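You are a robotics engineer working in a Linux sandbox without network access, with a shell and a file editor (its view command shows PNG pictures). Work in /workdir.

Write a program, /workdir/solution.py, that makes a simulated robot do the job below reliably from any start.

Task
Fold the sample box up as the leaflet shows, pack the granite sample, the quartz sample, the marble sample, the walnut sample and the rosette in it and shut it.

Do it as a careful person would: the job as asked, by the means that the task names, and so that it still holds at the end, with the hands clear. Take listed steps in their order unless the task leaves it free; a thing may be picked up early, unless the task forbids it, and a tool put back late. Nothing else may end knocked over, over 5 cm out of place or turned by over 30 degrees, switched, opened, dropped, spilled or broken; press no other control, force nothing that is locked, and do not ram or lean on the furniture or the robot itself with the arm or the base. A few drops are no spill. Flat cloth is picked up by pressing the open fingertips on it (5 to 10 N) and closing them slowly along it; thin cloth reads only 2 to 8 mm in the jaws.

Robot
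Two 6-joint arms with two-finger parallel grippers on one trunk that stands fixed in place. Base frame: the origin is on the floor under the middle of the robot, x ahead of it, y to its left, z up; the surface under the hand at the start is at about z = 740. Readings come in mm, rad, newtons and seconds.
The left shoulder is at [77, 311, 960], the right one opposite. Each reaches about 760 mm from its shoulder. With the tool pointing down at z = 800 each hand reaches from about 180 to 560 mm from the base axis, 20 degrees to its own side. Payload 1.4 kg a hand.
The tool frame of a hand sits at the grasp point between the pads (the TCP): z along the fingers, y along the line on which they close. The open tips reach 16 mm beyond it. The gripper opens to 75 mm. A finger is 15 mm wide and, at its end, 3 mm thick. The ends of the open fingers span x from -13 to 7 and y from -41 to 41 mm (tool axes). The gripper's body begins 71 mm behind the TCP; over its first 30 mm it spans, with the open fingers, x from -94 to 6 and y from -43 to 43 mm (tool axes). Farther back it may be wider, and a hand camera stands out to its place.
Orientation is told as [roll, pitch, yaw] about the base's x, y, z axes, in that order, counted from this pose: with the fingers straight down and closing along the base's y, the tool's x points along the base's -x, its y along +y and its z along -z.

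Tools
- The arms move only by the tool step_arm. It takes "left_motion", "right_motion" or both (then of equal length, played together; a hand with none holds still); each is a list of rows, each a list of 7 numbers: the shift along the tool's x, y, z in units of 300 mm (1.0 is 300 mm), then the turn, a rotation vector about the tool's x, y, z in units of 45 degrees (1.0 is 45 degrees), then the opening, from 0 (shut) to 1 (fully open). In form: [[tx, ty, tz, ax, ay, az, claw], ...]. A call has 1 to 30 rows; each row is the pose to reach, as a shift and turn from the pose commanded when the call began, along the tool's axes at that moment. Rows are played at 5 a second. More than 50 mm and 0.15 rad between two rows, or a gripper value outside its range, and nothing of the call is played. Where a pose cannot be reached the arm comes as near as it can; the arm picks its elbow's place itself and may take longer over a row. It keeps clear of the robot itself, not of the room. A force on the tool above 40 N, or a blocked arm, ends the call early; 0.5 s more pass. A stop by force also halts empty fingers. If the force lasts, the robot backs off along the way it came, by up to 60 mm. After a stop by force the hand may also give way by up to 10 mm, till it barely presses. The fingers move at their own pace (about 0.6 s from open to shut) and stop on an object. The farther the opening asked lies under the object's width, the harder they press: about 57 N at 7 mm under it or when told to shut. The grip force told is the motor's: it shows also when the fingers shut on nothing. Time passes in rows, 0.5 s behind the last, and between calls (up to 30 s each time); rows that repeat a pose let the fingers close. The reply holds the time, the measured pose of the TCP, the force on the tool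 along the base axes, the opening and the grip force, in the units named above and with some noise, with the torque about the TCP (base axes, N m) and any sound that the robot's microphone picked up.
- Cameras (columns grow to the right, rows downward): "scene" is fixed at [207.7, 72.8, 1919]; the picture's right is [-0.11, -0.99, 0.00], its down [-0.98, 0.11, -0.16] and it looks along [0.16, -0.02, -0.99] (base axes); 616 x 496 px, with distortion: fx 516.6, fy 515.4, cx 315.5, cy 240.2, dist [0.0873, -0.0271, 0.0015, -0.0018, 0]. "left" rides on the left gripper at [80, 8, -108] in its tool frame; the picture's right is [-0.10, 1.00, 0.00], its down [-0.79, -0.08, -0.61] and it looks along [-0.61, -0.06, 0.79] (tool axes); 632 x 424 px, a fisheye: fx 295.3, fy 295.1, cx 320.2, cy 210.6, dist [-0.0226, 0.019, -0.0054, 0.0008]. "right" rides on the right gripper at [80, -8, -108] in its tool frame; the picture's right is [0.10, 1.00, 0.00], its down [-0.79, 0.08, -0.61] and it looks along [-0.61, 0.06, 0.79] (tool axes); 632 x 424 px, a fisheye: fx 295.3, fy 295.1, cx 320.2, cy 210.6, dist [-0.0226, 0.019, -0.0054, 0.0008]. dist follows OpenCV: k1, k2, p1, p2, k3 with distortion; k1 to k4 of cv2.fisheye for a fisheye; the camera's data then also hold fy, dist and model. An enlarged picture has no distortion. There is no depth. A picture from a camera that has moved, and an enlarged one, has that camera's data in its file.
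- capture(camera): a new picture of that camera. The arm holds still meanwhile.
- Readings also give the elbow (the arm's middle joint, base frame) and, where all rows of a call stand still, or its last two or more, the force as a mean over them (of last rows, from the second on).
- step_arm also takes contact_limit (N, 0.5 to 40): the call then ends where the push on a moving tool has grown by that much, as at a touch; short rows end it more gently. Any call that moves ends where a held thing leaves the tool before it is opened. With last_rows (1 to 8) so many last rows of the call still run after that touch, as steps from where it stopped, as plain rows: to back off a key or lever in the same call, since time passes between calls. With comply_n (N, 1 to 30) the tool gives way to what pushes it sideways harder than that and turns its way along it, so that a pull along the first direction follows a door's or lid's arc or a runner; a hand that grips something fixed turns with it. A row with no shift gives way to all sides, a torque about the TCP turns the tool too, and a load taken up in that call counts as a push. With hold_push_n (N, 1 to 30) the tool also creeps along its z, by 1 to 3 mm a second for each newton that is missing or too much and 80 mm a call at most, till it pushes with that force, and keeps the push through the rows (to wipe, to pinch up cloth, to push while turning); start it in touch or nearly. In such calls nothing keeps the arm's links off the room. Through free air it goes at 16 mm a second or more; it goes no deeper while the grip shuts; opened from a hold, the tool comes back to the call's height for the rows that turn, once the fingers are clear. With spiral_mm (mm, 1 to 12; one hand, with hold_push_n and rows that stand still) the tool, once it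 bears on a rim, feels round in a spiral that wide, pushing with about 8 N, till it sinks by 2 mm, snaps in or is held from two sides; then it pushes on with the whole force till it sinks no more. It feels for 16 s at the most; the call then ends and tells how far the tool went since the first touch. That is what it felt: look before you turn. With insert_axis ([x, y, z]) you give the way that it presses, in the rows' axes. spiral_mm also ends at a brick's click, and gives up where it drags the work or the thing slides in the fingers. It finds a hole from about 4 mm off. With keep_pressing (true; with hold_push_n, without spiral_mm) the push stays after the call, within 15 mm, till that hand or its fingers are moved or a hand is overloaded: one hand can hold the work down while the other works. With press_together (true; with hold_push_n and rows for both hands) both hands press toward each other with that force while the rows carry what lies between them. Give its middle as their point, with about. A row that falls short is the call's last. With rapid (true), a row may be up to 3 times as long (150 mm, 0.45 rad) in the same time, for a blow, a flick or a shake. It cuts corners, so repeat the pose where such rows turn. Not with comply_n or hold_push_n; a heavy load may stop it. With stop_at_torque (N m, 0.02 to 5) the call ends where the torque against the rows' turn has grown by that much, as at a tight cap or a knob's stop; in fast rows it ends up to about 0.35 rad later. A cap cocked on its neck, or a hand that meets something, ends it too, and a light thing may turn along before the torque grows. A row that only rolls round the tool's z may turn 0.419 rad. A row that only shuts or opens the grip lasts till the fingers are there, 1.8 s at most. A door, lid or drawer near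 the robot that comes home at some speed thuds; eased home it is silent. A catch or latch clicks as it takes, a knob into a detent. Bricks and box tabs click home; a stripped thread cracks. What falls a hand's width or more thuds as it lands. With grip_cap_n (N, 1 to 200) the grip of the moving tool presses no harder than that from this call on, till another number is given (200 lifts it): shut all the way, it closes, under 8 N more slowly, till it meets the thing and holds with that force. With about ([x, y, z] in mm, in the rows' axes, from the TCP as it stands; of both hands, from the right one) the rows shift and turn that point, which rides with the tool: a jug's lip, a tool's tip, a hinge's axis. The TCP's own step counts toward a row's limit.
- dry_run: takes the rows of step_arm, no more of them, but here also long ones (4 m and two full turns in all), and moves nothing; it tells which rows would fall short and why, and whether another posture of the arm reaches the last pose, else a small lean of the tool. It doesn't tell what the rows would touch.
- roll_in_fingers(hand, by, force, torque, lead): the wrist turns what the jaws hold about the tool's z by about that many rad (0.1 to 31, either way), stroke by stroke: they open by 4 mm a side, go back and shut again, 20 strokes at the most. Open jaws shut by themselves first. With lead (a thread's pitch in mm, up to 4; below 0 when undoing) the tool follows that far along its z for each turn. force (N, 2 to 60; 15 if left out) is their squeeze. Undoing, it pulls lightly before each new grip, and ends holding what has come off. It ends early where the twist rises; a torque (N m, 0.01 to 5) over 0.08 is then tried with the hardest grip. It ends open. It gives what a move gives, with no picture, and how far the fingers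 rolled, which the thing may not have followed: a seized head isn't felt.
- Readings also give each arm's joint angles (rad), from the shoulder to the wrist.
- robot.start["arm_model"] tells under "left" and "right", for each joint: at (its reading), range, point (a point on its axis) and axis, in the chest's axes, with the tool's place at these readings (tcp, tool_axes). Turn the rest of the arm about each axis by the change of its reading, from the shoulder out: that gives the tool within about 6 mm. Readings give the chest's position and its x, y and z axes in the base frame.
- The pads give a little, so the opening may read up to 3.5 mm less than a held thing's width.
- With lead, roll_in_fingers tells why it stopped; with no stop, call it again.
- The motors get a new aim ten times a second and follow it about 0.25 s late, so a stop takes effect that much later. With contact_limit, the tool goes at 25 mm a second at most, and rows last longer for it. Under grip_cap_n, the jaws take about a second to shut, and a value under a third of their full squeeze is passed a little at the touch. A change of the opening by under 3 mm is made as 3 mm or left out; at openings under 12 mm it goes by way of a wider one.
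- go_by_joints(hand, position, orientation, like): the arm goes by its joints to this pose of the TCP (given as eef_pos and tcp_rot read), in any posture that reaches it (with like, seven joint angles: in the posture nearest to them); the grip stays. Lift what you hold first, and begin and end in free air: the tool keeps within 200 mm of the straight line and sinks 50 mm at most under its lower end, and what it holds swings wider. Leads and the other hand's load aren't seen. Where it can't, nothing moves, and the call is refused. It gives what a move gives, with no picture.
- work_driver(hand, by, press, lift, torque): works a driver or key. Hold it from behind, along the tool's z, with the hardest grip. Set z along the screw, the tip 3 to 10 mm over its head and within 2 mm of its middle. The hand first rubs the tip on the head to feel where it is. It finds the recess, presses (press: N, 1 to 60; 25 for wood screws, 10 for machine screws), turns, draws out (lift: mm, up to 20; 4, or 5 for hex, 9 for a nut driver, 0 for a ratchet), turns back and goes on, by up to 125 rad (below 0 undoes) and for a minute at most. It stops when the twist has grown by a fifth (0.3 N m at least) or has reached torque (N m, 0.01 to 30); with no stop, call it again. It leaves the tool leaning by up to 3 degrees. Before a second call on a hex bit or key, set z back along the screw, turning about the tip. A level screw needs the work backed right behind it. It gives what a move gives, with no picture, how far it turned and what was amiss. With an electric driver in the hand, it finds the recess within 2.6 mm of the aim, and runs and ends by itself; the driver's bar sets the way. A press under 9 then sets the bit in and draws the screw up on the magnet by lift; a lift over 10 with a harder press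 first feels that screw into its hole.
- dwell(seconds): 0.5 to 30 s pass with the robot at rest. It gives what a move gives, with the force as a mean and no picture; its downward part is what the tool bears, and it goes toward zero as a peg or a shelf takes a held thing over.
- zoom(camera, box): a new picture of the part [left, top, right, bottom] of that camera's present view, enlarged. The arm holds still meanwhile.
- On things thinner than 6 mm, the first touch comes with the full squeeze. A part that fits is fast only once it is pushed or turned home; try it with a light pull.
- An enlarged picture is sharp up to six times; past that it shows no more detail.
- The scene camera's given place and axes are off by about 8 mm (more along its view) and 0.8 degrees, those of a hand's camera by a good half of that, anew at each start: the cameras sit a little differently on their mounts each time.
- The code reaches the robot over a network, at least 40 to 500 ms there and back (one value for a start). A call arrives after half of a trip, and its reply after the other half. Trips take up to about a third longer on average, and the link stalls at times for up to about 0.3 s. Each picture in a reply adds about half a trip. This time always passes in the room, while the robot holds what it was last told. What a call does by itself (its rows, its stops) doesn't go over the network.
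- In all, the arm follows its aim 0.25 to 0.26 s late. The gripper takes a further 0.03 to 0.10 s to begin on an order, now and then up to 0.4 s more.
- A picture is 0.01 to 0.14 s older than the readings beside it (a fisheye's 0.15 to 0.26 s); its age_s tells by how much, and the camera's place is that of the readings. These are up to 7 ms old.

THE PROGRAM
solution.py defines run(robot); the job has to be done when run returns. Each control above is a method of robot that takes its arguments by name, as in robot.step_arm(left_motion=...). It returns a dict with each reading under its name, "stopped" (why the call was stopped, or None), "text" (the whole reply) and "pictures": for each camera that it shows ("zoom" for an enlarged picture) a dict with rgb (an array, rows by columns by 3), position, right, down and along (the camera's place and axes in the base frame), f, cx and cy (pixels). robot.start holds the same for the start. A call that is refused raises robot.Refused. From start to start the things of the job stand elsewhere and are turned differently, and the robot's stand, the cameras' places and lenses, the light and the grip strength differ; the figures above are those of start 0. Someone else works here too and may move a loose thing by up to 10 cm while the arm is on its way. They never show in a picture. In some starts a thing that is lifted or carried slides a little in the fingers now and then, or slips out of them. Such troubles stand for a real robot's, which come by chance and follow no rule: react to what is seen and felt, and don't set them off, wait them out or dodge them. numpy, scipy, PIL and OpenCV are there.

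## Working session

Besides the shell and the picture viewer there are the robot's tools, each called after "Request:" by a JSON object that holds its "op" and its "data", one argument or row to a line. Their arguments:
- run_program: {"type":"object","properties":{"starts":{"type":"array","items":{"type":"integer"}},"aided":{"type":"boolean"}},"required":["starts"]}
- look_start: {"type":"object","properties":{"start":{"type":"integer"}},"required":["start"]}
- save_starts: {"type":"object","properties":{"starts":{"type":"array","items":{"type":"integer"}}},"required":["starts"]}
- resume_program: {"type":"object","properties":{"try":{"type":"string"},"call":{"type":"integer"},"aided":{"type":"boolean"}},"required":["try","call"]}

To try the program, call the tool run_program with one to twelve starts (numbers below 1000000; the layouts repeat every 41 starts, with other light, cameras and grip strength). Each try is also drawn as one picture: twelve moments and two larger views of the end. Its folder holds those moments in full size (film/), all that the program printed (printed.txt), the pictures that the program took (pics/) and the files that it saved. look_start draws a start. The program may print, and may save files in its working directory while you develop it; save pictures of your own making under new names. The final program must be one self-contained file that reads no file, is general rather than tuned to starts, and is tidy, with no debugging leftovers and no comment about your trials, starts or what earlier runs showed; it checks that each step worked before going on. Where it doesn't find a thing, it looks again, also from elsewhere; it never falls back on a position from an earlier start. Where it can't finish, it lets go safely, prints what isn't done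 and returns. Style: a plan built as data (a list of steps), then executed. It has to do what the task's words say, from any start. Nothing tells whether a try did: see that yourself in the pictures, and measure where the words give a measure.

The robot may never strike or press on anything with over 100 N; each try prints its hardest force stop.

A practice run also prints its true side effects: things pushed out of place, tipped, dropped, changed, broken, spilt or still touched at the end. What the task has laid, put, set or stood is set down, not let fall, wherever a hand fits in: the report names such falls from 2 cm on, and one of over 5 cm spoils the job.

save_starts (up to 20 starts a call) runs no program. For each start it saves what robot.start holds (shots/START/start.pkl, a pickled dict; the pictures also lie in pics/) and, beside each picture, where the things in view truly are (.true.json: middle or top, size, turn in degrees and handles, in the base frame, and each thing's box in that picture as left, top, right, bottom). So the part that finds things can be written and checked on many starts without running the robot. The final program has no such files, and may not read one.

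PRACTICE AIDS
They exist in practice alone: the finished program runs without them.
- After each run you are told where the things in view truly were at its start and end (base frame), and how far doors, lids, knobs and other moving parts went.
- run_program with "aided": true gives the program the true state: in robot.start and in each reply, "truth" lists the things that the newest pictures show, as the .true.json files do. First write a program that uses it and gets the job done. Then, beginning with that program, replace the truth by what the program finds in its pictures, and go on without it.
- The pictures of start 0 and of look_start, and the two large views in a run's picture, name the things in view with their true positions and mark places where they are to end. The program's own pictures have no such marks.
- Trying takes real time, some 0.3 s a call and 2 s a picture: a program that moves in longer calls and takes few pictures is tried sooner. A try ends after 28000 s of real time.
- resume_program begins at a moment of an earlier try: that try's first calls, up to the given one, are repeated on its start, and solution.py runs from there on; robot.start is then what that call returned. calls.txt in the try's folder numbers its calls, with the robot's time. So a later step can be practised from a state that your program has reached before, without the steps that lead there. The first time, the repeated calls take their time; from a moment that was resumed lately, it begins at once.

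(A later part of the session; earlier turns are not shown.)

```bash
cd /workdir; cat src/c_box.py; sed -n 1,330p src/e_strokes.py
```

```text
# ----------------------------------------------------------------- the box
# Box frame: origin on the table under the middle of the floor, y toward the lid, z up.

CARD = 3.0
HALF_OUTLINE = [
    (36.5, -188.6), (37.7, -191.5), (68.9, -191.5), (70.7, -188.6), (90.7, -188.6), (94.2, -133.8), (97.6, -133.6),
    (97.4, -79.3), (100.2, -79.3), (100.2, -138), (135.8, -138), (145.8, -118), (146, -79.2), (147.8, -79.2),
    (147.8, 79.2), (146, 79.2), (145.8, 118), (135.8, 138), (100.2, 138), (100.2, 79.2), (97.2, 79.2), (97, 134),
    (93, 134), (92.9, 140), (100.8, 141.7), (110.7, 148.4), (119, 157.9), (127.9, 171.5), (135.3, 187.5),
    (135.3, 263.7), (93.2, 279.7), (93, 287), (87.7, 287), (75.7, 330)]


def mirrored(half):
    return np.array(half + [(-x, y) for x, y in half[::-1]], float)


OUTLINE = mirrored(HALF_OUTLINE)
SLOTS = [np.array([(s * 34.7, -77.4), (s * 34.7, -72.5), (s * 71.9, -72.5), (s * 71.9, -77.4)])[::s] for s in (1, -1)]


def edge_points(polygons, step=5.0, shortest=8.0):
    """Points along the sides of anticlockwise polygons, with their outward normals."""
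    points, normals = [], []
    for polygon in polygons:
        for a, b in zip(polygon, np.roll(polygon, -1, 0)):
            length = np.linalg.norm(b - a)
            if length >= shortest:
                n = max(1, int((length - 4) / step))
                d = (b - a) / length
                points.append(a + np.outer(2 + (np.arange(n) + 0.5) / n * (length - 4), d))
                normals.append(np.tile([d[1], -d[0]], (n, 1)))
    return np.concatenate(points), np.concatenate(normals)


class Panel:
    """A panel as it lies in the flat blank: its parent, a point of its crease, the way out from there, its corners."""

    def __init__(self, parent, crease, out, corners, spread=45.0, width=None):
        self.parent, self.crease, self.out = parent, vec(*crease, CARD / 2), vec(*out, 0)
        self.axis = np.cross(self.out, UP)
        corners = np.array(corners, float)
        area = (corners[:, 0] * np.roll(corners[:, 1], -1) - corners[:, 1] * np.roll(corners[:, 0], -1)).sum()
        self.corners = corners if area > 0 else corners[::-1]
        self.width = np.median(np.sort((self.corners - crease) @ out)[-2:]) if width is None else width
        self.grips = (-spread, 0, spread)
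        low, high = corners.min(0) + 8, corners.max(0) - 4
        inside = [p for p in np.mgrid[low[0]:high[0]:16, low[1]:high[1]:16].reshape(2, -1).T
                  if cv2.pointPolygonTest(np.float32(corners), tuple(p), False) > 0]
        flat = np.array([*self.corners, *edge_points([self.corners], 12)[0], *inside])
        self.points = np.c_[flat, np.full(len(flat), CARD / 2)]

    def frame(self, along=0.0):
        """On the table under the crease: x outward, y along the crease."""
        return Pose(self.crease * (1, 1, 0) - along * self.axis, np.c_[self.out, -self.axis, UP])


PANELS = {
    "floor": Panel(None, (0, 0), (0, 1), mirrored([(96.5, -81.6), (96.5, 81.6)])),
    "front wall": Panel("floor", (0, -81.6), (0, -1), mirrored([(97.5, -132.6), (97.5, -81.6)])),
    "wall top": Panel("front wall", (0, -132.6), (0, -1), mirrored([(93.8, -139.5), (94.2, -132.6)])),
    "inner wall": Panel("wall top", (0, -139.5), (0, -1), mirrored(HALF_OUTLINE[:5] + [(93.8, -139.5)]), 15, 49.1),
    "back wall": Panel("floor", (0, 81.6), (0, 1), mirrored([(97.1, 81.6), (97.1, 132.6)])),
    "lid": Panel("back wall", (0, 132.6), (0, 1), mirrored([(93, 132.6), (93, 285.7)])),
    "lid flap": Panel("lid", (0, 285.7), (0, 1), mirrored([(88, 285.7), (75.7, 330)]), 30)}
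SIDES = {"right": 1, "left": -1}
for side, s in SIDES.items():
    PANELS[side + " side"] = Panel("floor", (s * 96.5, 0), (s, 0), [(s * x, y) for x, y in (
        (96.5, -78), (147.8, -78), (147.8, 78), (96.5, 78))])
    for end, e in (("front", -1), ("back", 1)):
        PANELS[f"{side} {end} ear"] = Panel(side + " side", (s * 123, e * 78), (0, e), [(s * x, e * y) for x, y in (
            (100.2, 78), (100.2, 138), (135.8, 138), (145.8, 118), (146, 78))])
    PANELS[side + " lid wing"] = Panel("lid", (s * 92.4, 225), (s, 0), [(s * x, y) for x, y in (
        [(92.4, 140)] + HALF_OUTLINE[24:30] + [(92.4, 280)])], 20)


def fold(angles):
    """Where each panel's flat coordinates get to with the creases at these angles (numbers or arrays)."""
    poses = {}
    for name, panel in PANELS.items():
        R = about(panel.axis, angles.get(name, 0.0))
        turn = Pose(panel.crease - R @ panel.crease, R)
        poses[name] = poses[panel.parent] @ turn if panel.parent else turn
    return poses


def card_points(angles, without=()):
    poses = fold(angles)
    return np.concatenate([poses[name] @ panel.points for name, panel in PANELS.items() if name not in without])


# Each sample's length, width and height, and its place in the box: x, y and the axis along which the fingers close.
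SAMPLES = {"granite sample": (50, 50, 20), "quartz sample": (50, 50, 20), "marble sample": (50, 50, 20),
           "walnut sample": (70, 45, 19), "rosette": (56, 56, 20)}
PLACES = {"granite sample": (-58, 34, "y"), "quartz sample": (58, 34, "y"), "marble sample": (0, 34, "y"),
          "walnut sample": (-40, -30, "y"), "rosette": (42, -30, "x")}    # x, y and the way the fingers close
HOLD = vec(-89, -67), vec(89, 72)                                         # the floor that wings and flap leave free
LATCHED = {"front wall": 89.5, "wall top": 79.0, "inner wall": 100.0, "right side": 89.0, "left side": 89.0,
           "right front ear": 90.0, "left front ear": 90.0}               # the angles that the tabs keep


def latched(angles):
    """Only the tabs keep the front wall and the sides upright."""
    return angles["front wall"] > 80 and min(angles["right side"], angles["left side"]) > 83


def sample_points(name):
    """Points round the top of a sample, in its own frame."""
    length, width, height = SAMPLES[name]
    return np.array([(x * length / 2, y * width / 2, height) for x, y in product(np.linspace(-1, 1, 5), repeat=2)])


# ----------------------------------------------------------------- strokes
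# A stroke gives the waypoints of one hand in the frame of the box.

def upright(camera, lean=0.0, toward=0.0):
    """Tool axes with the fingers down and the camera toward azimuth `camera`; the top then leans toward `toward`."""
    return rz(toward) @ ry(lean) @ rz(camera - toward) @ np.diag([1.0, -1.0, -1.0])


def across(lean, side, tilt):
    """Tool axes for fingers that close across a crease. The top leans outward by `lean` and toward the camera,
    which is on `side`, by `tilt`."""
    return ry(lean) @ rx(-tilt * side) @ upright(90 * side)


def tool(at, R, point=TIP):
    """The pose that has `point` of the tool at `at`."""
    return Pose(at - R @ point, R)


def rim(width, angle, strip=0.0):
    """The lower edge of a panel's free rim in its crease's frame; a strip behind the crease turns half as far."""
    return vec(0, 0, CARD / 2) + ry(-angle) @ vec(width, 0, -CARD / 2) + (ry(-angle / 2) - np.eye(3)) @ vec(strip, 0, 0)


class Stroke:
    hands = HANDS
    touches = ()      # the panels that it is meant to touch
    moves = {}        # the angles to which it takes panels
    beside = [slice(None)]    # the keys that it is at during each stroke of the other hand
    cost = 0.0        # how much less it is liked than the plainest of its kind
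    farthest = 900.0  # how far from the shoulder the arm is firm enough for it

    def keys(self):
        """The waypoints by which its room is judged; the first is where it begins."""
        raise NotImplementedError


class Flip(Stroke):
    """Starts a panel off the table: one fingertip pins the card behind the crease, the other grips the rim and
    the hand rolls over."""

    ROLL, PIN, SQUEEZE = 34.0, 24.0, 17
    farthest = 475.0

    def __init__(self, name, angles, along, side, tilt):
        self.frame, self.side, self.tilt = PANELS[name].frame(along), side, tilt
        self.pin = vec(-2.5 if name == "inner wall" else -4, 0, CARD)
        self.span = rim(PANELS[name].width, max(angles[name], 0))[0] + 1
        self.touches, self.cost = (name,), abs(tilt) / 2 + abs(along) / 30

    @classmethod
    def kinds(cls, name, angles):
        return [cls(name, angles, a, s, t) for a in PANELS[name].grips for s in (1, -1) for t in (-15, 0, 15)]

    def at(self, roll, wider=0.0, shift=(0, 0, 0), pin=0.0, lift=0.0, **how):
        gap = self.span + wider
        inner, outer = vec(6 * np.sign(self.tilt), -self.side * (gap / 2 + 3), 16), vec(0, self.side * gap / 2, 16)
        pose = tool(self.pin + shift, across(3 - roll, self.side, self.tilt), inner)
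        lift = lift * (ry(-roll) @ UP)
        return To(pose, gap if wider else None, [(-pin * UP - lift, inner), (lift, outer)], **how).placed(self.frame)

    def land(self):
        return [self.at(0, 7, (-2, 0, 8)), self.at(0, 7, (-2, 0, -1), speed=50), self.at(0, 7, (-2, 0, -1), self.PIN - 3, -7, speed=100)]

    def gripped(self, width):
        """Takes in where the fingers found the rim; tells whether they did."""
        off = self.span - 1 - width
        self.pin[0] += np.clip(off, -6, 6)
        self.span -= np.clip(off, -6, 6)
        return abs(off) < 9

    def roll(self, start, end):
        return [self.at(a, pin=self.PIN, lift=6 * min(a / 24, 1)) for a in np.linspace(start, end, 3)[1:]]

    def leave(self, roll=ROLL):
        return [self.at(roll, 12, pin=8, rows=2), self.at(roll, 12, (0, 0, 2)), self.at(roll, 12, (0, 0, 50))]

    def keys(self):
        return [self.at(0, 7, (-2, 0, 65)), self.land()[-1], self.at(self.ROLL, 1, pin=self.PIN, lift=6), self.leave()[-1]]


class Bend(Stroke):
    """Forks the rim of a raised panel, pinches it and bends it well over, so that it springs back about upright."""

    def __init__(self, name, angles, along, side, tilt, lean, top):
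        panel, self.top = PANELS[name], top
        self.frame, self.width, self.side, self.tilt = panel.frame(along), panel.width, side, tilt
        self.rest, self.strip = max(angles[name], 13), 6.9 * (name == "inner wall")
        self.lean = min(lean, 90 - self.rest)
        self.depth = min((rim(self.width, self.rest)[2] - 3 * sin(self.lean) - 0.5) / cos(self.lean) - 6 * abs(sin(tilt)), 24)
        self.touches = (name, *(n for n in PANELS if PANELS[n].parent == name))
        self.cost = abs(tilt) / 3 + abs(along) / 30 + abs(lean - 15) / 2 + (124 - top) * 0.6

    @classmethod
    def kinds(cls, name, angles, tops):
        return [cls(name, angles, *how) for how in product(PANELS[name].grips, (1, -1), (-15, 0, 15), (15, 8), tops)]

    def gap(self, angle):
        slant = max(90 - self.lean - angle, 0)
        return (self.depth * sin(slant) + CARD) / cos(slant)

    def at(self, angle, wider=0.0, shift=(0, 0, 0), press=0.0, **how):
        gap = min(self.gap(angle) + max(wider, 0), OPEN)
        place = rim(self.width, angle, self.strip * (angle > self.rest)) + shift
        pose = tool(place, across(min(self.lean, 90 - angle), self.side, self.tilt), vec(0, self.side * gap / 2, 16 - self.depth))
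        return To(pose, gap + min(wider, 0), [(-press * UP, TIP)], **how).placed(self.frame)

    def fork(self):
        return [self.at(self.rest, 12, (8, 0, 30)), self.at(self.rest, 12, (5, 0, 0), speed=80), self.at(self.rest, rows=2)]

    def bend(self):
        return ([self.at(a, -2) for a in np.linspace(self.rest, 90 - self.lean, 9)[1:]] + [self.at(90 - self.lean, -3)]
                + [self.at(a, -3, press=4) for a in np.linspace(90 - self.lean, self.top, 8)[1:]] + [To(rows=2)])

    def leave(self):
        return [self.at(a, -3) for a in (self.top - 18, 85, 75)] + [self.at(75, 24, (8, 0, 0), rows=2), self.at(75, 24, (10, 0, 50))]

    def keys(self):
        return [self.at(self.rest, 12, (8, 0, 60)), self.fork()[1], self.at(90, -3), self.at(self.top, -3, press=4), self.leave()[-1]]


class Flatten(Stroke):
    """One fingertip pins the lid; the other finger closes on a standing wing or flap and lays it down, so that it
    springs back past upright."""

    LEAN, PIN, WIDE, NARROW = 22.0, 55.0, 72.0, 22.0

    def __init__(self, name, along, side, tilt):
        self.frame, self.side, self.tilt = PANELS[name].frame(along), side, tilt
        self.touches, self.cost = (name,), abs(tilt) / 3 + abs(along) / 30

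    @classmethod
    def kinds(cls, name):
        return [cls(name, a, s, t) for a in PANELS[name].grips for s in (1, -1) for t in (-15, 0, 15)]

    def at(self, gap, out=0.0, up=0.0, pin=0.0, lay=0.0, **how):
        inner, outer = vec(6 * np.sign(self.tilt), -self.side * (gap / 2 + 3), 16), vec(0, self.side * gap / 2, 16)
        pose = tool(vec(out - self.PIN, 0, CARD + up), across(-self.LEAN, self.side, self.tilt), inner)
        return To(pose, gap, [(-pin * UP, inner), (-lay * UP, outer)], **how).placed(self.frame)

    def fork(self):
        return [self.at(OPEN, 22, 10), self.at(OPEN, 0, 6, speed=80), self.at(self.WIDE, 0, -1, 12, speed=100)]

    def bend(self):
        return [self.at(gap, 0, -1, 12, lay, rows=3) for gap, lay in ((60, 3), (48, 8), (36, 12), (self.NARROW, 16))] + [To(rows=2)]

    def leave(self):
        return [self.at(45, 0, -1, 8, 3, rows=3), self.at(self.WIDE, 0, -1, 4, rows=4), self.at(OPEN, 4, 6), self.at(OPEN, 8, 55)]

    def keys(self):
        return [self.at(OPEN, 22, 60), self.fork()[0], self.fork()[-1], self.bend()[-2]]


class Hold(Stroke):
    """The shut fingertips pressed on the floor of the box."""

    def __init__(self, place, camera, lean, toward, press):
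        self.place, self.R, self.press = vec(*place, CARD), upright(camera, lean, toward), press
        self.corner = vec(6, 3, 16) * np.r_[-np.sign(np.round(self.R[2, :2], 2)), 1]
        self.cost = abs(lean - 20) / 4 + abs(place[0]) / 6

    @classmethod
    def kinds(cls, rows, press=18.0):
        return [cls((x, y), c + t, lean, t, press) for x in (-40, 0, 40) for y in rows for t in range(0, 360, 45)
                for lean, c in ((10, 0), (25, 0), (25, 45), (25, -45), (25, 90), (25, -90), (40, 75), (40, -75))]

    def at(self, height, press=0.0, **how):
        return To(tool(self.place + height * UP, self.R, self.corner), 0, [(-press * UP, self.corner)], **how)

    def land(self):
        return [self.at(8), self.at(-1, speed=50), self.at(-1, self.press, speed=100)]

    def leave(self):
        return [self.at(-1), self.at(85)]

    def keys(self):
        return [self.at(85), self.at(0, self.press)]


class Twist(Stroke):
    """Pinches an ear from above and turns it round its crease."""

    WALL = 80.0

    def __init__(self, name, angles, side, tilt):
        wall = PANELS[name].parent
        self.frame, self.side, self.tilt = PANELS[wall].frame(), side, tilt
        self.end = np.sign(PANELS[name].out[1] * PANELS[wall].out[0])
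        self.rest, self.start, self.top = angles[wall], angles[name], 127.0 if "back" in name else 110.0
        self.touches, self.moves, self.cost = (name, wall), {name: self.top, wall: self.WALL}, abs(tilt) / 3

    @classmethod
    def kinds(cls, name, angles):
        return [cls(name, angles, s, t) for s in (1, -1) for t in (-15, 0, 15)]

    def at(self, angle, gap=0.0, out=0.0, wall=WALL, **how):
        radius = 32 if self.side != self.end else 42
        ear = turn_about((0, 0, CARD / 2), ry(90 - wall)) @ turn_about((0, self.end * 78, 0), rz(self.end * angle))
        pose = ear @ tool(vec(0, self.end * (78 + radius), 30 + out), across(0, self.side, self.tilt))
        return To(pose, gap, [], **how).placed(self.frame)

    def fork(self):
        to_rest = Pose(self.frame.R @ (rim(45, self.rest) - rim(45, self.WALL)))
        return [self.at(self.start, 40, 60).placed(to_rest), self.at(self.start, 40, speed=100).placed(to_rest), self.at(self.start, 3, rows=3)]

    def bend(self):
        return ([self.at(a, speed=np.interp(a, (30, 80), (150, 50))) for a in np.linspace(self.start, self.top, 10)]
                + [self.at(self.top, rows=3)])

    def leave(self):
        wall = (self.WALL + self.rest) / 2
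        return [self.at(90), self.at(75), self.at(75, 36, wall=wall, rows=3), self.at(75, 36, 60, wall=wall)]

    def keys(self):
        return self.fork()[:2] + [self.at(a) for a in (55, self.top)] + self.leave()[-1:]


class Raise(Stroke):
    """Pinches the standing inner wall and lifts the front wall by it."""

    TOP, DEPTH = 78.0, 22.0
    touches, moves = ("front wall", "wall top", "inner wall"), {"front wall": TOP, "inner wall": 30}

    def __init__(self, angles, side, tilt):
        self.frame, self.side, self.tilt = PANELS["front wall"].frame(), side, tilt
        self.start, self.rest = angles["front wall"], angles["wall top"] + angles["inner wall"]
        self.cost = abs(tilt) / 3

    @classmethod
    def kinds(cls, angles):
        return [cls(angles, s, t) for s in (1, -1) for t in (-15, 0, 15)]

    def at(self, angle, gap=0.0, out=0.0, lift=0.0, **how):
        slope = min(self.rest + angle, np.interp(angle, (0, self.TOP), (self.rest + 15, 105)))
        place = vec(0, 0, CARD / 2) + ry(-angle) @ vec(57.9, 0, 0) + ry(-slope) @ vec(49.1 - self.DEPTH + out, 0, 0)
        return To(tool(place, across(90 - slope, self.side, self.tilt)), gap, [(ry(-angle) @ UP * lift, TIP)], **how).placed(self.frame)

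    def fork(self):
        return [self.at(self.start, 44, 60), self.at(self.start, 44, speed=100), self.at(self.start, 3, rows=3), self.at(self.start)]

    def bend(self):
        return [self.at(a, lift=2.5, speed=100) for a in np.linspace(self.start, self.TOP, 9)[1:]] + [self.at(self.TOP, lift=2.5, rows=2)]

    def leave(self):
        return [self.at(60), self.at(42), self.at(42, 40, rows=3), self.at(42, 40, 45)]

    def keys(self):
        return self.fork()[:2] + [self.at(35), self.bend()[-1]] + self.leave()[-1:]


class Heave(Stroke):
    """Pinches a wing hard and swings the lid and the back wall up by it."""

    TOP = 78.0
    touches = ("back wall", "lid", "lid flap", "right lid wing", "left lid wing")
    moves = {"back wall": TOP, "lid": 0}

    def __init__(self, wing, angles, camera, tilt, slant):
        name = wing + " lid wing"
        self.sign, self.camera, self.tilt, self.slant = SIDES[wing], camera, tilt, slant
        self.rest, self.back, self.lid = angles[name], angles["back wall"], angles["lid"]
        self.frame = PANELS[name].frame(self.sign * np.interp(tilt, (20, 60), (-25, 5)))
        self.cost = abs(tilt - 30) / 10 + abs(slant - 98) / 5

    @classmethod
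    def kinds(cls, angles):
        grips = [(-1, 0), (-1, 20), (1, 15), (1, 30), (1, 45), (1, 60)]
        return [cls(w, angles, c, t, slant) for w in SIDES for c, t in grips for slant in (98, 106)]

    def at(self, back, lid, gap=0.0, out=0.0, pull=0.0, **how):
        R = across(90 - self.slant, self.sign * self.camera, self.tilt * self.camera)
        place = vec(0, 0, CARD / 2) + ry(-(self.rest if gap else self.slant)) @ vec(17, 0, 0)
        flat = self.frame @ tool(place - out * R[:, 2], R)
        hinge = flat.inv() @ vec(92 * self.sign, 132.6, 1.5)
        pose = fold({"back wall": back, "lid": lid})["lid"] @ flat
        return To(pose, gap, [(rx(back) @ UP * pull, hinge)], **how)

    def fork(self):
        start = self.back, self.lid
        return [self.at(*start, 40, 55), self.at(*start, 40, speed=100), self.at(*start, 3, rows=3), self.at(*start)]

    def bend(self):
        way = np.linspace((self.back, self.lid), (self.TOP, -7), 8)[1:]
        return [self.at(b, lid, pull=np.interp(b, (20, 80), (2, 4)), speed=120) for b, lid in way] + [To(rows=2)]

    def leave(self):
        rest = 36
        return [self.at(rest + 15, -3, pull=1), self.at(rest, -3), self.at(rest, -3, 40, rows=3), self.at(rest, -3, 40, 55)]

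    def keys(self):
        return self.fork()[:2] + self.bend()[3:7:3] + self.leave()[-1:]


class Shove(Stroke):
    """Shut fingertips reach behind one end of the raised back wall and push it toward the holding hand."""

    TOP = 95.0
    touches = ("back wall", "lid", "right back ear", "left back ear", "right lid wing", "left lid wing")
    moves = {"back wall": TOP, "lid": 3}

    def __init__(self, angles, end, behind, lean, camera):
        self.end, self.rest, self.behind, self.lean, self.camera = end, angles["back wall"], behind, lean, camera
        self.cost = abs(lean - 50) / 3 + abs(behind) / 10

    @classmethod
    def kinds(cls, angles):
        return [cls(angles, *how) for how in product((1, -1), (-15, 0, 15), (42, 50), (-90, 90))]

    def at(self, angle, clear=0.0, out=0.0, push=0.0, **how):
        along, normal = vec(0, cos(angle), sin(angle)), vec(0, -sin(angle), cos(angle))
        place = vec(self.end * (80 + out), 81.6, 1.5) + 42 * along - (7 + clear) * normal + UP * max(out - 45, 0) * 1.5
        toward = 90 - self.end * (90 - np.interp(angle, (50, 105), (self.behind, 45)))
        R = upright(toward + self.end * self.camera, np.interp(angle, (50, 105), (self.lean, 30)), toward)
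        return To(tool(place, R), 0, [(push * (normal - vec(0.7 * self.end, 0, 0)), TIP)], **how)

    def fork(self):
        return [self.at(self.rest, 8, 45), self.at(self.rest, 8, speed=80)]

    def bend(self):
        way = np.linspace(self.rest, self.TOP, 8)
        return [self.at(a, push=np.interp(a, (self.rest, 70, 95), (0, 2.5, 4.5)), speed=80) for a in way] + [To(rows=2)]

    def leave(self):
        return [self.at(self.TOP - 5, push=2), self.at(60), self.at(55, 10), self.at(55, 10, 45), self.at(55, 10, 80)]

    def keys(self):
        return [self.at(self.rest, 8, 80)] + self.fork() + self.bend()[-2:-1]
```

```bash
cd /workdir; sed -n 330,640p src/e_strokes.py
```

```text
class Pinch(Stroke):
    """Pinches a side from above at an angle, to carry the box or to set the side upright."""

    def __init__(self, name, angles, along, side, tilt, angle):
        self.frame, self.side, self.tilt = PANELS[name].frame(along), side, tilt
        self.name, self.rest, self.angle = name, angles[name], max(angle, min(angles[name], 90))
        self.touches = (name, *(n for n in PANELS if PANELS[n].parent == name))
        self.cost = abs(tilt) / 3 + abs(along) / 30 + abs(self.angle - self.rest) / 8

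    @classmethod
    def kinds(cls, name, angles, upright, places=(-50, 0, 50)):
        return [cls(name, angles, *how) for how in product(places, (1, -1), (-15, 0, 15, 30), upright)]

    def at(self, angle=None, gap=0.0, out=0.0, press=0.0, **how):
        place = vec(0, 0, CARD / 2 + out) + ry(-(angle or self.angle)) @ vec(47, 0, 0)
        return To(tool(place, across(90 - self.angle, self.side, self.tilt), vec(0, 0, 0)), gap, [(-press * UP, TIP)], **how).placed(self.frame)

    def land(self, press=0.0):
        return [self.at(self.rest, 44, speed=100), self.at(gap=6, rows=4), self.at(), self.at(press=press, rows=3)]

    def bear(self):
        return self.at(out=2)

    def leave(self):
        slack = (self.rest + self.angle) / 2
        return [self.at(rows=2), self.at(slack, 44, rows=3), self.at(slack, 44, 60)]

    def keys(self):
        return [self.at(self.rest, 44, 60), self.at(self.rest, 44), self.at()]


class Drag(Stroke):
    """Both open fingertips pressed on the floor of the box, to draw it along while no side stands."""

    PRESS = 9.0

    def __init__(self, place, turn, tilt):
        self.place, self.R, self.cost = vec(*place, CARD), rz(turn) @ across(0, 1, tilt), abs(tilt) / 3

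    @classmethod
    def kinds(cls):
        return [cls(*how) for how in product(((-45, 0), (45, 0), (0, 50)), range(0, 360, 45), (-15, 0, 15))]

    def at(self, height=-1.0, press=PRESS, **how):
        return To(tool(self.place + height * UP, self.R), 70, [(-press * UP, TIP)], **how)

    def land(self):
        return [self.at(8, 0), self.at(press=0, speed=50), self.at(rows=4)]

    def bear(self):
        return self.at(speed=70)

    def leave(self):
        return [self.at(press=0, rows=3), self.at(65, 0)]

    def keys(self):
        return [self.at(65, 0), self.at()]


class Roll(Stroke):
    """One finger stands the front wall up and backs it; the other rolls the inner wall down over the ears.
    The palm then presses the tabs into their slots."""

    LEVER, PALM_TILT = 35.0, -28.0
    touches = ("front wall", "wall top", "inner wall", "right front ear", "left front ear", "right side", "left side")
    moves, beside = {"front wall": 90, "inner wall": 78}, [slice(0, 4), slice(3, 4), slice(3, 4), slice(3, 5), slice(4, 7)]

    def __init__(self, angles, side, along, tilt):
        self.side, self.along, self.tilt, self.rest = side, side * along, tilt, min(angles["front wall"], 60)
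        self.lead, self.cost = 0.0, abs(tilt) / 5

    @classmethod
    def kinds(cls, angles):
        return [cls(angles, s, a, t) for s in (1, -1) for a in (42, 58) for t in (-12, 0, 12)]

    def at(self, y, z, lean, gap, back=(0, 0), lead=(0, 0), tilt=None, speed=80, **how):
        """The backing pad's tip is at (y, z); `back` and `lead` are the two fingers' forces."""
        tips = [vec(0, k * self.side * gap / 2, 16) for k in (1, -1)]
        pose = tool(vec(self.along, y + self.lead, z), rz(-90) @ across(lean, self.side, self.tilt if tilt is None else tilt), tips[0])
        return To(pose, gap, [(vec(0, *f), tip) for f, tip in zip((back, lead), tips)], speed, **how)

    def behind(self, angle, clear=0.0, out=0.0, gap=OPEN, **how):
        along, normal = vec(-cos(angle), sin(angle)), vec(sin(angle), cos(angle))
        force = 0.08 * (angle - self.rest) * normal
        return self.at(*(vec(-81.6, 1.5) + (38 + out) * along - (1.5 + clear) * normal), 65, gap, force, **how)

    def land(self):
        return [self.behind(self.rest, 10, 62), self.behind(self.rest, 14, 30, speed=150), self.behind(self.rest, 12)]

    def stand(self):
        return [self.behind(a) for a in np.linspace(self.rest, 86, 6)]

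    def beak(self, gap=24, load=1.0):
        return self.at(-84, 40, 65 - 8 * load, gap, (4 + 1.2 * load, -3.5 * load), (0, -9 * load), rows=4)

    def over(self, height, lean, gap, back=0.0, press=0.0, reach=LEVER, **how):
        """The leading tip is over the inner wall, `reach` inside the front wall."""
        return self.at(reach - 81.6 - gap * cos(lean), height - gap * sin(lean), lean, gap, (back, 0), (0, -press), **how)

    def roll(self):
        return [self.at(-84, 40, 60, 48, (4, -1), rows=4), self.over(80, 48, 56, 4, rows=3), self.over(66, 40, 49, 4, 3, rows=3),
                self.over(62, 38, 48, 2, 9, rows=3)]

    def push(self, height, press):
        """The fork narrows as it sinks, so that the leading tip stays on the inner wall's face."""
        lean, gap = np.interp(height, (35, 55), (8, 15)), np.interp(height, (25, 35, 45, 55), (20, 28, 34, 38))
        return self.at(-84.5, height - gap * sin(lean), lean, gap, lead=(0, -press), tilt=self.PALM_TILT, rows=4)

    def palm(self, height, press=0.0, gap=0.0, **how):
        corner, pose = vec(-80, 0, -71), tool(vec(self.along, -77.5, 0), rz(-90) @ across(0, self.side, self.PALM_TILT))
        return To(pose.shifted(UP * (56 + height - (pose @ corner)[2])), gap, [(-press * UP, corner)], **how)

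    def leave(self):
        return [self.palm(0), self.palm(2, gap=70, rows=3), self.palm(30, gap=70), self.at(-116, 90, 10, 70)]

    def keys(self):
        return (self.land()[::2] + [self.stand()[-1], self.beak(), self.roll()[-1], self.push(55, 24)]
                + [self.palm(0, 30, 12), self.leave()[-1]])


def lid_point(back, opening, along, depth=0.0):
    """A point `along` the lid from its hinge and `depth` under it; `opening` is the lid's slope above the rim."""
    return (vec(0, 81.6, 1.5) + 51 * vec(0, cos(back), sin(back)) + along * vec(0, -cos(opening), sin(opening))
            - depth * vec(0, sin(opening), cos(opening)))


SHUT_FINGERS = np.array([(x, y, -z) for z in np.arange(0, 36.0) for x in (6, -6 - z) for y in (-3 - z / 5.6, 3 + z / 5.6)])


def back_wall_at(angles, opening):
    """A push on the lid brings the back wall upright before the lid's own crease gives."""
    return min(angles["back wall"] + 0.9 * (180 - angles["back wall"] - angles["lid"] - opening), 90)


class Swing(Stroke):
    """Shut fingers reach behind one edge of the lid and swing it over till it is ajar."""

    INSET, AJAR, LEVERS = 24.0, 23.0, (92, 72)
    firmer = 0.0    # how much harder than usual the creases push back
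    touches = ("back wall", "lid", "lid flap", "right lid wing", "left lid wing")
    moves = {"back wall": 90, "lid": 90 - AJAR}

    def __init__(self, angles, end, lean, turn, camera, lever):
        self.angles, self.end, self.lean, self.turn, self.camera, self.lever = dict(angles), end, lean, turn, camera, lever
        self.start = 180 - angles["back wall"] - angles["lid"]
        self.cost = abs(lean - 45) / 4 + abs(turn) / 8 + (max(self.LEVERS) - lever) / 4

    @classmethod
    def kinds(cls, angles):
        return [cls(angles, *how) for how in product((1, -1), (35, 45, 55), (-30, -15, 0, 15), (-90, -135, 180), cls.LEVERS)]

    def at(self, opening, clear=0.0, away=(0, 0, 0), press=0.0, counter=0.0, speed=100, **how):
        toward = 90 - self.end * (90 - self.turn)
        R = upright(toward + self.end * self.camera, np.interp(opening, (40, 100), (30, self.lean)), toward)
        normal, fingers = rx(-opening) @ UP, SHUT_FINGERS @ R.T
        sunk = (fingers @ normal)[fingers[:, 0] * self.end < self.INSET + 1.5].min()
        place = lid_point(back_wall_at(self.angles, opening), opening, self.lever, sunk - 1.5 - clear)
        return To(tool(place + (vec(92.4 - self.INSET, 0, 0) + away) * (self.end, 1, 1), R), 0,
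                  [(-press * normal - vec(0, counter, 0), TIP)], speed, **how)

    def fork(self):
        return [self.at(self.start, 12, (35, 0, 0), speed=150), self.at(self.start, 12)]

    def bend(self):
        return [self.at(a, press=2) for a in np.linspace(self.start, min(self.start, 55), 5)]

    def lower(self, opening):
        return [self.at(opening, press=2 + self.firmer, speed=30, rows=2), To(rows=2)]

    def hold(self):
        return self.at(22, press=3 + self.firmer, counter=1.5, rows=6)

    def tuck(self):
        return [self.at(8, press=6.5 + self.firmer, counter=1, speed=30), To(rows=2)]

    def press(self):
        return [to for press in (8, 13) for to in (self.at(0, press=press, speed=30), To(rows=4))] + [self.at(0)]

    def opening(self, tip):
        """The lid's slope, as the place of the fingertips on it tells."""
        slopes = np.arange(-20, 100, 4.0)
        return np.interp(0, [(rx(-a) @ UP) @ (self.at(a).pose @ TIP - tip) for a in slopes], slopes)

    def leave(self):
        return [self.at(45), self.at(65), self.at(80, 6), self.at(80, 10, (60, 0, 30))]

    def keys(self):
        return [self.at(self.start, 12, (55, -15, 45)), self.fork()[-1], self.at(80), self.at(self.AJAR), self.leave()[-1]]


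class Prop(Swing):
    """Holds the back wall steep by the lid, so that the back ears slide in along it while the sides come upright."""

    AJAR, LEVERS = 98.0, (50,)

    def bend(self):
        return [self.at(a, press=np.interp(a, (self.AJAR, 130), (1.2, 0))) for a in np.linspace(self.start, self.AJAR, 5)]

    def leave(self):
        return [self.at(115), self.at(125, 6), self.at(125, 10, (55, -15, 45))]

    def keys(self):
        return [self.at(self.start, 12, (55, -15, 45)), self.fork()[-1], self.at(self.AJAR)]


class Guide(Stroke):
    """Shut fingertips hold the box by the top of its front wall, and then push the flap in over it."""

    TOP, IN, HIGH = -75.0, -69.0, 61.0
    touches = ("front wall", "wall top", "inner wall", "right front ear", "left front ear", "lid", "lid flap")

    def __init__(self, along, side, lean, tilt):
        self.along, self.R = along, rz(-90) @ across(lean, side, tilt)
        self.cost, self.lead = abs(along) / 15 + abs(lean - 22) / 4 + abs(tilt) / 6, np.zeros(3)

    @classmethod
    def kinds(cls):
        return [cls(*how) for how in product((-30, 0, 30), (1, -1), (16, 22, 30), (-15, 0, 15, 30))]

    def at(self, y=TOP, z=56.0, push=(0, 0, 0), speed=60, **how):
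        return To(tool(vec(self.along, y, z) + self.lead, self.R), 0, [(vec(*push), TIP)], speed, **how)

    def land(self):
        return [self.at(z=64, speed=100), self.at(rows=3), self.at(push=(0, 0, -9), rows=3)]

    def make_way(self):
        return [self.at(z=60, rows=3), self.at(-108, 64)]

    def push_in(self, deeper=0):
        return self.at(self.IN + deeper, self.HIGH, (0, 3.0, 0), speed=40, rows=4)

    def leave(self):
        return [self.at(-88, 68), self.at(-112, 115, speed=150)]

    def keys(self):
        return [self.at(-112, 115), self.land()[-1], self.push_in()]


class Take(Stroke):
    """Grips a sample across its width, in the sample's frame."""

    FORCE, TILTS = 35, (0, 12, 22)

    def __init__(self, name, quarter, tilt, spare=25):
        self.width, self.tilt, self.wide = SAMPLES[name][1], tilt, min(SAMPLES[name][1] + spare, OPEN)
        turn = rz(90 * quarter)
        self.grip = tool(turn @ vec(0, -3 * sin(tilt), 4 + 6 * sin(tilt)), turn @ across(0, 1, tilt))
        self.cost = abs(tilt - 10) / 6 + (25 - spare) / 2

    @classmethod
    def kinds(cls, name):
        quarters = (1, 3) if SAMPLES[name][0] > SAMPLES[name][1] else range(4)
        return [cls(name, *how) for how in product(quarters, cls.TILTS, (25, 11))]

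    def at(self, height, gap=0.0, **how):
        return To(self.grip.shifted(height * UP), gap, [], **how)

    def keys(self):
        return [self.at(68, self.wide), self.at(0, self.wide)]


class Put(Take):
    """Sets a sample down at a place in the box."""

    hands = ("left",)

    def __init__(self, name, place, quarter, tilt):
        super().__init__(name, quarter, tilt)
        self.place, self.grip = place, place @ self.grip

    @classmethod
    def kinds(cls, name, place=None):
        place = place or Pose((*PLACES[name][:2], CARD))
        return [cls(name, place, *how) for how in product((1, 3) if PLACES[name][2] == "y" else (0, 2), cls.TILTS)]

    def keys(self):
        return [self.at(65, self.width), self.at(0, self.width + 6)]


class Slide(Stroke):
    """The shut fingers lean over a sample, bear on its far top edge and draw it along; in the sample's frame."""

    PRESS = 3.0

    def __init__(self, name, heading, length, lean, camera):
        half, self.way = vec(*SAMPLES[name][:2]) / 2, vec(cos(heading), sin(heading), 0)
        self.edge = UP * SAMPLES[name][2] - self.way * ((half / (np.abs(self.way[:2]) + 1e-6)).min() + 2)
        self.length, self.R = length, upright(heading + camera, lean, heading)
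        self.touch = vec(0, 5.5 * np.sign(-self.R[2, 1]), 16 - min(10 / cos(lean), 16))
        self.cost = abs(wrap(heading, 90)) / 2 + abs(lean - 40) / 5 + length / 40

    @classmethod
    def kinds(cls, name):
        return [cls(name, *how) for how in product(range(0, 360, 15), (40, 75, 110, 150), (25, 40, 55), (90, -90))]

    def at(self, along, height=0.0, press=0.0, **how):
        return To(tool(self.edge + along * self.way + height * UP, self.R, self.touch), 0, [(-press * UP, self.touch)], **how)

    def draw(self):
        return [self.at(-4, 8), self.at(-2, 0, self.PRESS, speed=40), self.at(self.length, 0, self.PRESS, speed=80), To(rows=2)]

    def leave(self):
        return [self.at(self.length - 5, 6), self.at(self.length - 15, 55)]

    def keys(self):
        return [self.at(-4, 50), self.at(-4), self.at(self.length), self.leave()[-1]]
```

```bash
cd /workdir; cat src/f_room.py
```

```text
# -------------------------------------------------------------------- room
# Room is counted in mm; a degree that a joint has left counts as two.

HAND_BALLS = np.array([(-44, 0, -105, 48), (85, 0, -120, 26), (40, 0, -112, 26), (-15, 0, -35, 24), (-62, 0, -52, 32),
                       (-85, 52, -70, 22), (-85, -52, -70, 22), (-5, 48, -62, 22), (-5, -48, -62, 22)], float)
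BALL_RADII = np.r_[HAND_BALLS[:, 3], 44, 46, 53, 40, 45, 68]
CHEST = vec(-60, -410, 845), vec(172, 410, 918)
LEAFLET = vec(0, -210, -150), vec(297, 210, 0)    # in its own frame: x up the board, z out of its face
SAMPLE_RADIUS = 40.0
TIGHT, ROOMY = 3.0, 25.0
HOME = vec(400, -30, 225)                         # where both hands reach the box best: x, y, yaw


def balls(hand, q):
    """The middles of balls that cover the hand and the forearm."""
    points, axes = joint_axes(hand, q)
    elbow, wrist, knuckle = (points[..., i, :] for i in (2, 3, 4))
    links = [knuckle - 56 * axes[..., 4, :], knuckle, wrist + (knuckle - wrist) / 6] + [wrist + k * (elbow - wrist) for k in (0.33, 0.6, 0.9)]
    return np.concatenate([tool_at(hand, q).spread(HAND_BALLS[:, :3]), np.stack(links, -2)], -2)


def outside(points, low, high):
    d = np.maximum(low - points, points - high)
    return norm(np.maximum(d, 0)) + np.minimum(d.max(-1), 0)


def through(eye, points, low, high):
    """Whether the lines of sight to these points pass through a block."""
    ray = points - eye + 1e-6
    a, b = (low - eye) / ray, (high - eye) / ray
    first, last = np.minimum(a, b).max(-1), np.maximum(a, b).min(-1)
    return (first < last) & (first < 1) & (last > 0)


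def apart(a, b):
    """The gap between two arms' balls."""
    return (norm(a[..., :, None, :] - b[..., None, :, :]) - BALL_RADII[:, None] - BALL_RADII).min((-1, -2))


def off_hand(points, gap):
    """How far points, given in the tool's frame, lie from the hand."""
    x, y, z = points[..., 0], np.abs(points[..., 1]), points[..., 2]
    flare, thick = np.interp(z, (-52, -35, 16), (-98, -57, -6)), np.interp(z, (-55, -12, 16), (25, 8, 3))
    finger = np.max([x - 6, 0.7 * (flare - x), z - 16, -71 - z, gap / 2 - y, y - gap / 2 - thick], 0)
    wrist = np.maximum(np.hypot(x + 44, y) - 40, np.abs(z + 160) - 60)
    return np.min([finger, wrist, outside(points, vec(-94, -43, -101), vec(6, 43, -71)),
                   outside(points, vec(0, -32, -130), vec(102, 32, -92))], 0)


class Choice:
    """The kinds of one stroke, with the room that each has among the panels at these sets of angles."""

    def __init__(self, strokes, *states):
        self.strokes, self.first = strokes, strokes[0]
        keys = [s.keys() for s in strokes]
        self.poses = Pose.stack([Pose.stack([k.pose for k in way]) for way in keys])
        self.pushes = np.array([[k.wrench(k.pose) for k in way] for way in keys]).reshape(len(keys), -1, 2, 3)
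        self.gaps = np.array([[k.gap or 0.0 for k in way] for way in keys])
        self.cost = np.array([s.cost for s in strokes])
        card = {}
        for touches in {s.touches for s in strokes}:
            points = np.concatenate([np.zeros((0, 3))] + [card_points(angles, touches) for angles in states])
            card[touches] = np.r_[points[points[:, 2] > 6], [(0, 0, -999)]]
        camera = self.poses.spread(np.array([(102, y, -92) for y in (-32, 32)]))[..., 2].min((1, 2))
        self.clear = np.minimum(2 * camera - 10, [10 + 3 * off_hand(self.poses[i].inv().spread(card[s.touches]), self.gaps[i, :, None]).min()
                                                  for i, s in enumerate(strokes)])


class Act:
    """A stroke of one hand and what the other hand does meanwhile."""

    def __init__(self, angles, main, *helping):
        moved = {**angles, **main[0].moves}
        self.choices = [Choice(main, angles)] + [Choice(strokes, angles, moved) for strokes in helping]


class Cast:
    """A hand for an act, and which kind of each of its strokes to take."""

    def __init__(self, score=-99.0, room=-99.0, hand=None, picks=()):
        self.score, self.room, self.hand, self.picks = score, room, hand, picks


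class Scene:
    """What is known of the table and the things on it."""

    def __init__(self, arms):
        self.arms = arms
        self.corners = self.edge = self.leaflet = self.box = None    # the table's corners, and its near edge
        self.angles = dict.fromkeys(PANELS, 0.0)
        self.samples, self.packed = {}, {}    # poses on the table, and in the frame of the box

    def off_furniture(self, points):
        return np.minimum(outside(points, *CHEST), outside(self.leaflet.inv() @ points, *LEAFLET) if self.leaflet else 999)

    def behind_leaflet(self, eye, points):
        board = self.leaflet.inv()
        return through(board @ eye, board @ points, LEAFLET[0] * (1, 1, 0) - 8, LEAFLET[1] + 8)

    def off_samples(self, points, without=()):
        """The level distance from the samples on the table, for points that are low enough to meet them."""
        gaps = [norm(points[..., :2] - place.p[:2]) - SAMPLE_RADIUS for name, place in self.samples.items() if name not in without]
        return np.where(points[..., 2] < TABLE_Z + 35, np.min(gaps + [np.full(points.shape[:-1], 999.0)], 0), 999.0)

    def box_room(self, boxes):
        points = boxes.spread(card_points(self.angles)[::3])
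        return np.minimum(np.min([self.off_furniture(points), self.off_samples(points), points[..., 0] - 125], (0, -1)),
                          -outside(boxes.p[..., :2], *self.corners) - 45)

    def aims(self, hand, poses, pushes):
        """The joint angles that are commanded for the tool to exert these wrenches at these poses."""
        q = joints_for(hand, poses)
        return q - self.arms[hand].offset + GIVE * joint_torques(hand, q, pushes.reshape(q.shape))

    def swept(self, choice, hand, box, picks):
        """The arm's balls at each key, both where it is and where it aims."""
        poses = box @ choice.poses[picks]
        return balls(hand, np.stack([joints_for(hand, poses), self.aims(hand, poses, choice.pushes[picks] @ box.R.T)], -2))

    def arm_room(self, hand, q):
        return np.minimum(2 * joint_room(q - self.arms[hand].offset), (self.off_furniture(balls(hand, q)) - BALL_RADII).min(-1))

    def room(self, choice, hand, frames, on_box=True):
        """The room of each kind of a stroke (rows) in each of the frames (columns)."""
        room = np.full((len(choice.strokes), len(frames.p)), -50.0)
        for i in np.flatnonzero(choice.clear > 0) if hand in choice.first.hands else ():
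            poses = frames[:, None] @ choice.poses[i]
            q = joints_for(hand, poses)
            room[i] = 2 * joint_room(q).min(1)
            near = room[i] > 0
            if not near.any():
                continue
            poses, q = poses[near], q[near]
            loaded = self.aims(hand, poses, choice.pushes[i] @ np.swapaxes(frames.R[near, None], -1, -2))
            rooms = [self.arm_room(hand, q), 2 * joint_room(loaded) + 6,
                     choice.first.farthest + 20 - norm((poses.p - SHOULDER[hand])[..., :2])]
            if on_box:
                rooms += [np.where(poses.p[..., 2] < TABLE_Z + 30, poses.p[..., 0] - self.edge - choice.gaps[i] / 2, 99),
                          self.off_samples(poses.p) - choice.gaps[i] / 2 + 15]
            room[i, near] = np.minimum(np.min(rooms, (0, 2)), choice.clear[i])
        return np.minimum(room, ROOMY)

    def promise(self, act, boxes):
        """The best score that the act's main stroke has with the box at each of these poses."""
        main = act.choices[0]
        return np.max([np.where(r > TIGHT, r - main.cost[:, None], -50) for r in (self.room(main, h, boxes) for h in HANDS)], (0, 1))

    def cast(self, act, box, on_box=True):
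        best, main = Cast(), act.choices[0]
        for hand in HANDS:
            other, room = OTHER[hand], self.room(main, hand, box[None], on_box)[:, 0]
            order = [i for i in np.argsort(main.cost - room)[:8] if room[i] > 0]
            helping = []
            for choice in act.choices[1:] if order else ():
                own = self.room(choice, other, box[None])[:, 0]
                able = np.flatnonzero(own >= min(own.max(), 0.1))
                helping.append((able, own[able], choice.cost[able], self.swept(choice, other, box, able)))
            for i in order:
                body, picks, least, cost = self.swept(main, hand, box, i), [i], room[i], main.cost[i]
                for (able, own, costs, others), keys in zip(helping, main.first.beside) if least - cost > best.score else ():
                    own = np.minimum(np.minimum(own, least), apart(others[:, :, None], body[keys]).min((1, 2, 3)) - 4)
                    j = np.argmax(np.where(own > TIGHT, own - costs / 2, own - 50))
                    picks, least, cost = picks + [able[j]], own[j], cost + costs[j] / 2
                score = least - cost - 30 * (least < TIGHT)
                if score > best.score and len(picks) == len(act.choices):
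                    best = Cast(score, least, hand, picks)
        return best

    def sample_room(self, name, points):
        """How far a sample at these points would lie from everything else."""
        card = self.box @ card_points(self.angles)
        card = norm(points[..., None, :2] - card[card[:, 2] < TABLE_Z + 60, :2]).min(-1)
        return np.min([self.off_samples(points, (name,)), self.off_furniture(points + 20 * UP), card, -outside(points[..., :2], *self.corners)], 0) - SAMPLE_RADIUS

    def whereabouts(self):
        return {**self.samples, **{name: self.box @ place for name, place in self.packed.items()}}

    def sample_rooms(self, name, strokes, hand):
        """The room that each of these strokes has on a sample."""
        choice, places = Choice(strokes), self.whereabouts()
        room = self.room(choice, hand, places[name][None], False)[:, 0]
        things = np.concatenate([self.box @ card_points(self.angles, ["floor"])] + [p @ sample_points(n) for n, p in places.items() if n != name])
        for i in np.flatnonzero(room > 0):
            room[i] = min(room[i], 3 * off_hand((places[name] @ choice.poses[i]).inv().spread(things), choice.gaps[i, :, None]).min())
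        return room

    def stowed(self, name):
        """Whether a sample lies in the box, out of the way of the wings and the flap."""
        return name in self.packed and outside((self.packed[name] @ sample_points(name))[:, :2], *HOLD).max() < 1

    def place_for(self, name):
        """The spot in the box nearest to a sample's own place that leaves room round it; on another sample if there is none."""
        half, others = vec(*SAMPLES[name][:2]) / 2, {n: p for n, p in self.packed.items() if n != name}
        spots = np.array(list(product(range(-64, 65, 2), range(-44, 45, 2))), float)
        room = -outside(spots, HOLD[0] + half, HOLD[1] - half) + 2
        reach = half + 5 * (np.array(["x", "y"]) == PLACES[name][2])
        for other, place in others.items():
            room = np.minimum(room, outside((place @ sample_points(other))[:, :2] - spots[:, None], -reach, reach).min(1))
        if room.max() < 1:
            lowest = min(others.values(), key=lambda place: place.p[2] + norm(place.p[:2]) / 20)
            return Pose((*np.clip(lowest.p[:2], HOLD[0] + half + 4, HOLD[1] - half - 4), lowest.p[2] + 20))
        merit = np.minimum(room, 7) - 99 * (room < 1) - norm(spots - PLACES[name][:2]) / 4
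        return Pose((*spots[merit.argmax()], CARD))

    def grips(self, name):
        """The best way to take a sample and to set it down in the box, or None."""
        takes, puts = Take.kinds(name), Put.kinds(name, self.place_for(name))
        rooms = zip(takes, self.sample_rooms(name, takes, "left")), zip(puts, self.room(Choice(puts, self.angles), "left", self.box[None])[:, 0])
        pairs = [(min(a, 15) + min(b, 15) - take.cost, take, put) for (take, a), (put, b) in product(*rooms)
                 if take.tilt == put.tilt and a > TIGHT and b > 0]
        return max(pairs, key=lambda pair: pair[0])[1:] if pairs else None

    def berth(self, name, boxes):
        """How far the box keeps from a sample on the table at each of these poses."""
        return norm(boxes.spread(card_points(self.angles)[::3])[..., :2] - self.samples[name].p[:2]).min(-1) - SAMPLE_RADIUS

    def sliding(self, name, least_y):
        """The hand and the slide that bring a sample nearest to where it is handy and beyond `least_y`, or None."""
        def awkward(p):
            reach = norm((p - SHOULDER["left"])[..., :2])
            return np.maximum(np.abs(reach - 370) - 80, 0) + np.maximum(310 - p[..., 0], 0) + np.maximum(least_y - p[..., 1], 0)

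        place, slides = self.samples[name], Slide.kinds(name)
        ways = place.p + np.array([place.R @ s.way * s.length for s in slides])[:, None] * np.linspace(0.2, 1, 5)[:, None]
        free = self.sample_room(name, ways).min(1) > min(0, self.sample_room(name, place.p) - 1)
        gain = awkward(place.p) - awkward(ways[:, -1]) - [s.cost for s in slides]
        able = np.flatnonzero(free & (gain > 0))
        options = [(gain[i] + min(room, 15), hand, slides[i]) for hand in HANDS if len(able)
                   for i, room in zip(able, self.sample_rooms(name, [slides[i] for i in able], hand)) if room > TIGHT]
        return max(options, key=lambda option: option[0])[1:] if options else None

    def handles(self):
        """The grips for carrying; a side that is set upright would press the back wall down with its ear."""
        raised = self.angles["back wall"] > 12
        grips = [s for side in SIDES for s in Pinch.kinds(side + " side", self.angles, (0, 80) if raised else (78, 92)) if s.rest > 45]
        for grip in grips:
            grip.cost += 5 * raised * (grip.angle - grip.rest)
        return grips or Drag.kinds()

    def carrying(self, act, wishes, berths):
        """How to carry the box to where the act, and if it can be the wished ones, have room, and the samples that
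        are named in `berths` have so much round them: [(hand, handle, poses)]."""
        here = vec(*self.box.p[:2], self.box.yaw())
        cells = np.stack(np.meshgrid(30.0 * np.arange(-11, 12), 35.0 * np.arange(-12, 13), 15.0 * np.arange(24), indexing="ij"), -1) + here
        boxes, start = on_table(*np.moveaxis(cells, -1, 0)), (11, 12, 0)
        free = (np.abs(cells[..., 0] - 420) < 200) & (np.abs(cells[..., 1] + 50) < 330)
        free[[0, -1]] = free[:, [0, -1]] = False
        free[free] = self.box_room(boxes[free]) > min(12, self.box_room(self.box) - 1)
        free[start] = True
        handles = Choice(self.handles(), self.angles)
        room = np.zeros((1 + 2 * len(handles.strokes), *free.shape), np.float32)
        room[0, free] = ROOMY
        room[1:, free] = np.concatenate([self.room(handles, h, boxes[free]) for h in HANDS])
        able = room > 1
        node = np.full(able.shape, -1)
        node[able] = np.arange(able.sum())
        held = able.copy()
        held[0] = False
        links = [(np.broadcast_to(node[0], able.shape)[held], node[held], 4 + np.r_[0, handles.cost, handles.cost][np.nonzero(held)[0]] / 8)]
        for step in list(product((-1, 0, 1), repeat=3))[:13]:
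            beside = np.roll(node, step, (1, 2, 3))
            both = held & (beside >= 0)
            links.append((node[both], beside[both], np.full(both.sum(), 0.25 * norm(step))))
        a, b, length = (np.concatenate(column) for column in zip(*links))
        tight = np.maximum(9 - room[able], 0) / 8
        graph = csr_matrix((length + tight[a] + tight[b], (a, b)), (able.sum(),) * 2)
        effort, before = csgraph.dijkstra(graph, False, node[0][start], return_predecessors=True)
        ends = np.flatnonzero(np.isfinite(effort[:free.sum()]))
        places, away = boxes[free][ends], cells[free][ends] - HOME
        bonus = np.minimum(self.box_room(places), 35) / 6 - effort[ends] - norm(away[:, :2]) / 80 - np.abs(wrap(away[:, 2])) / 30
        bonus += sum(np.minimum(self.berth(name, places) - least, 0) for name, least in berths.items())
        bonus += np.minimum((room[1:, free] > 8).sum(0), 12)[ends] / 4
        acts, weights = [act] + wishes, [1.0] + [0.7 ** k / 2 for k in range(len(wishes))]
        promise = [self.promise(a, places) for a in acts]
        bound = bonus + promise[0] + sum(w * np.maximum(p, -5) for w, p in zip(weights[1:], promise[1:]))
        best, end = -np.inf, None
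        for k in np.argsort(-bound)[:250]:
            if bound[k] <= best or promise[0][k] < -40:
                break
            total = bound[k]
            for a, w, p in zip(acts, weights, promise):
                if total > best and len(a.choices) > 1 and p[k] > -40:
                    cast, floor = self.cast(a, places[k]), -np.inf if a is act else -5
                    total += w * (max(cast.score if cast.room > TIGHT else -np.inf, floor) - max(p[k], floor))
            if total > best:
                best, end = total, ends[k]
        if end is None:
            return None
        path, spots = [], np.argwhere(able)
        while end >= 0:
            path, end = [spots[end]] + path, before[end]
        count = len(handles.strokes)
        return [(HANDS[(layer - 1) // count], handles.strokes[(layer - 1) % count], [boxes[tuple(s[1:])] for s in run])
                for layer, run in groupby(path, lambda s: s[0]) if layer]
```

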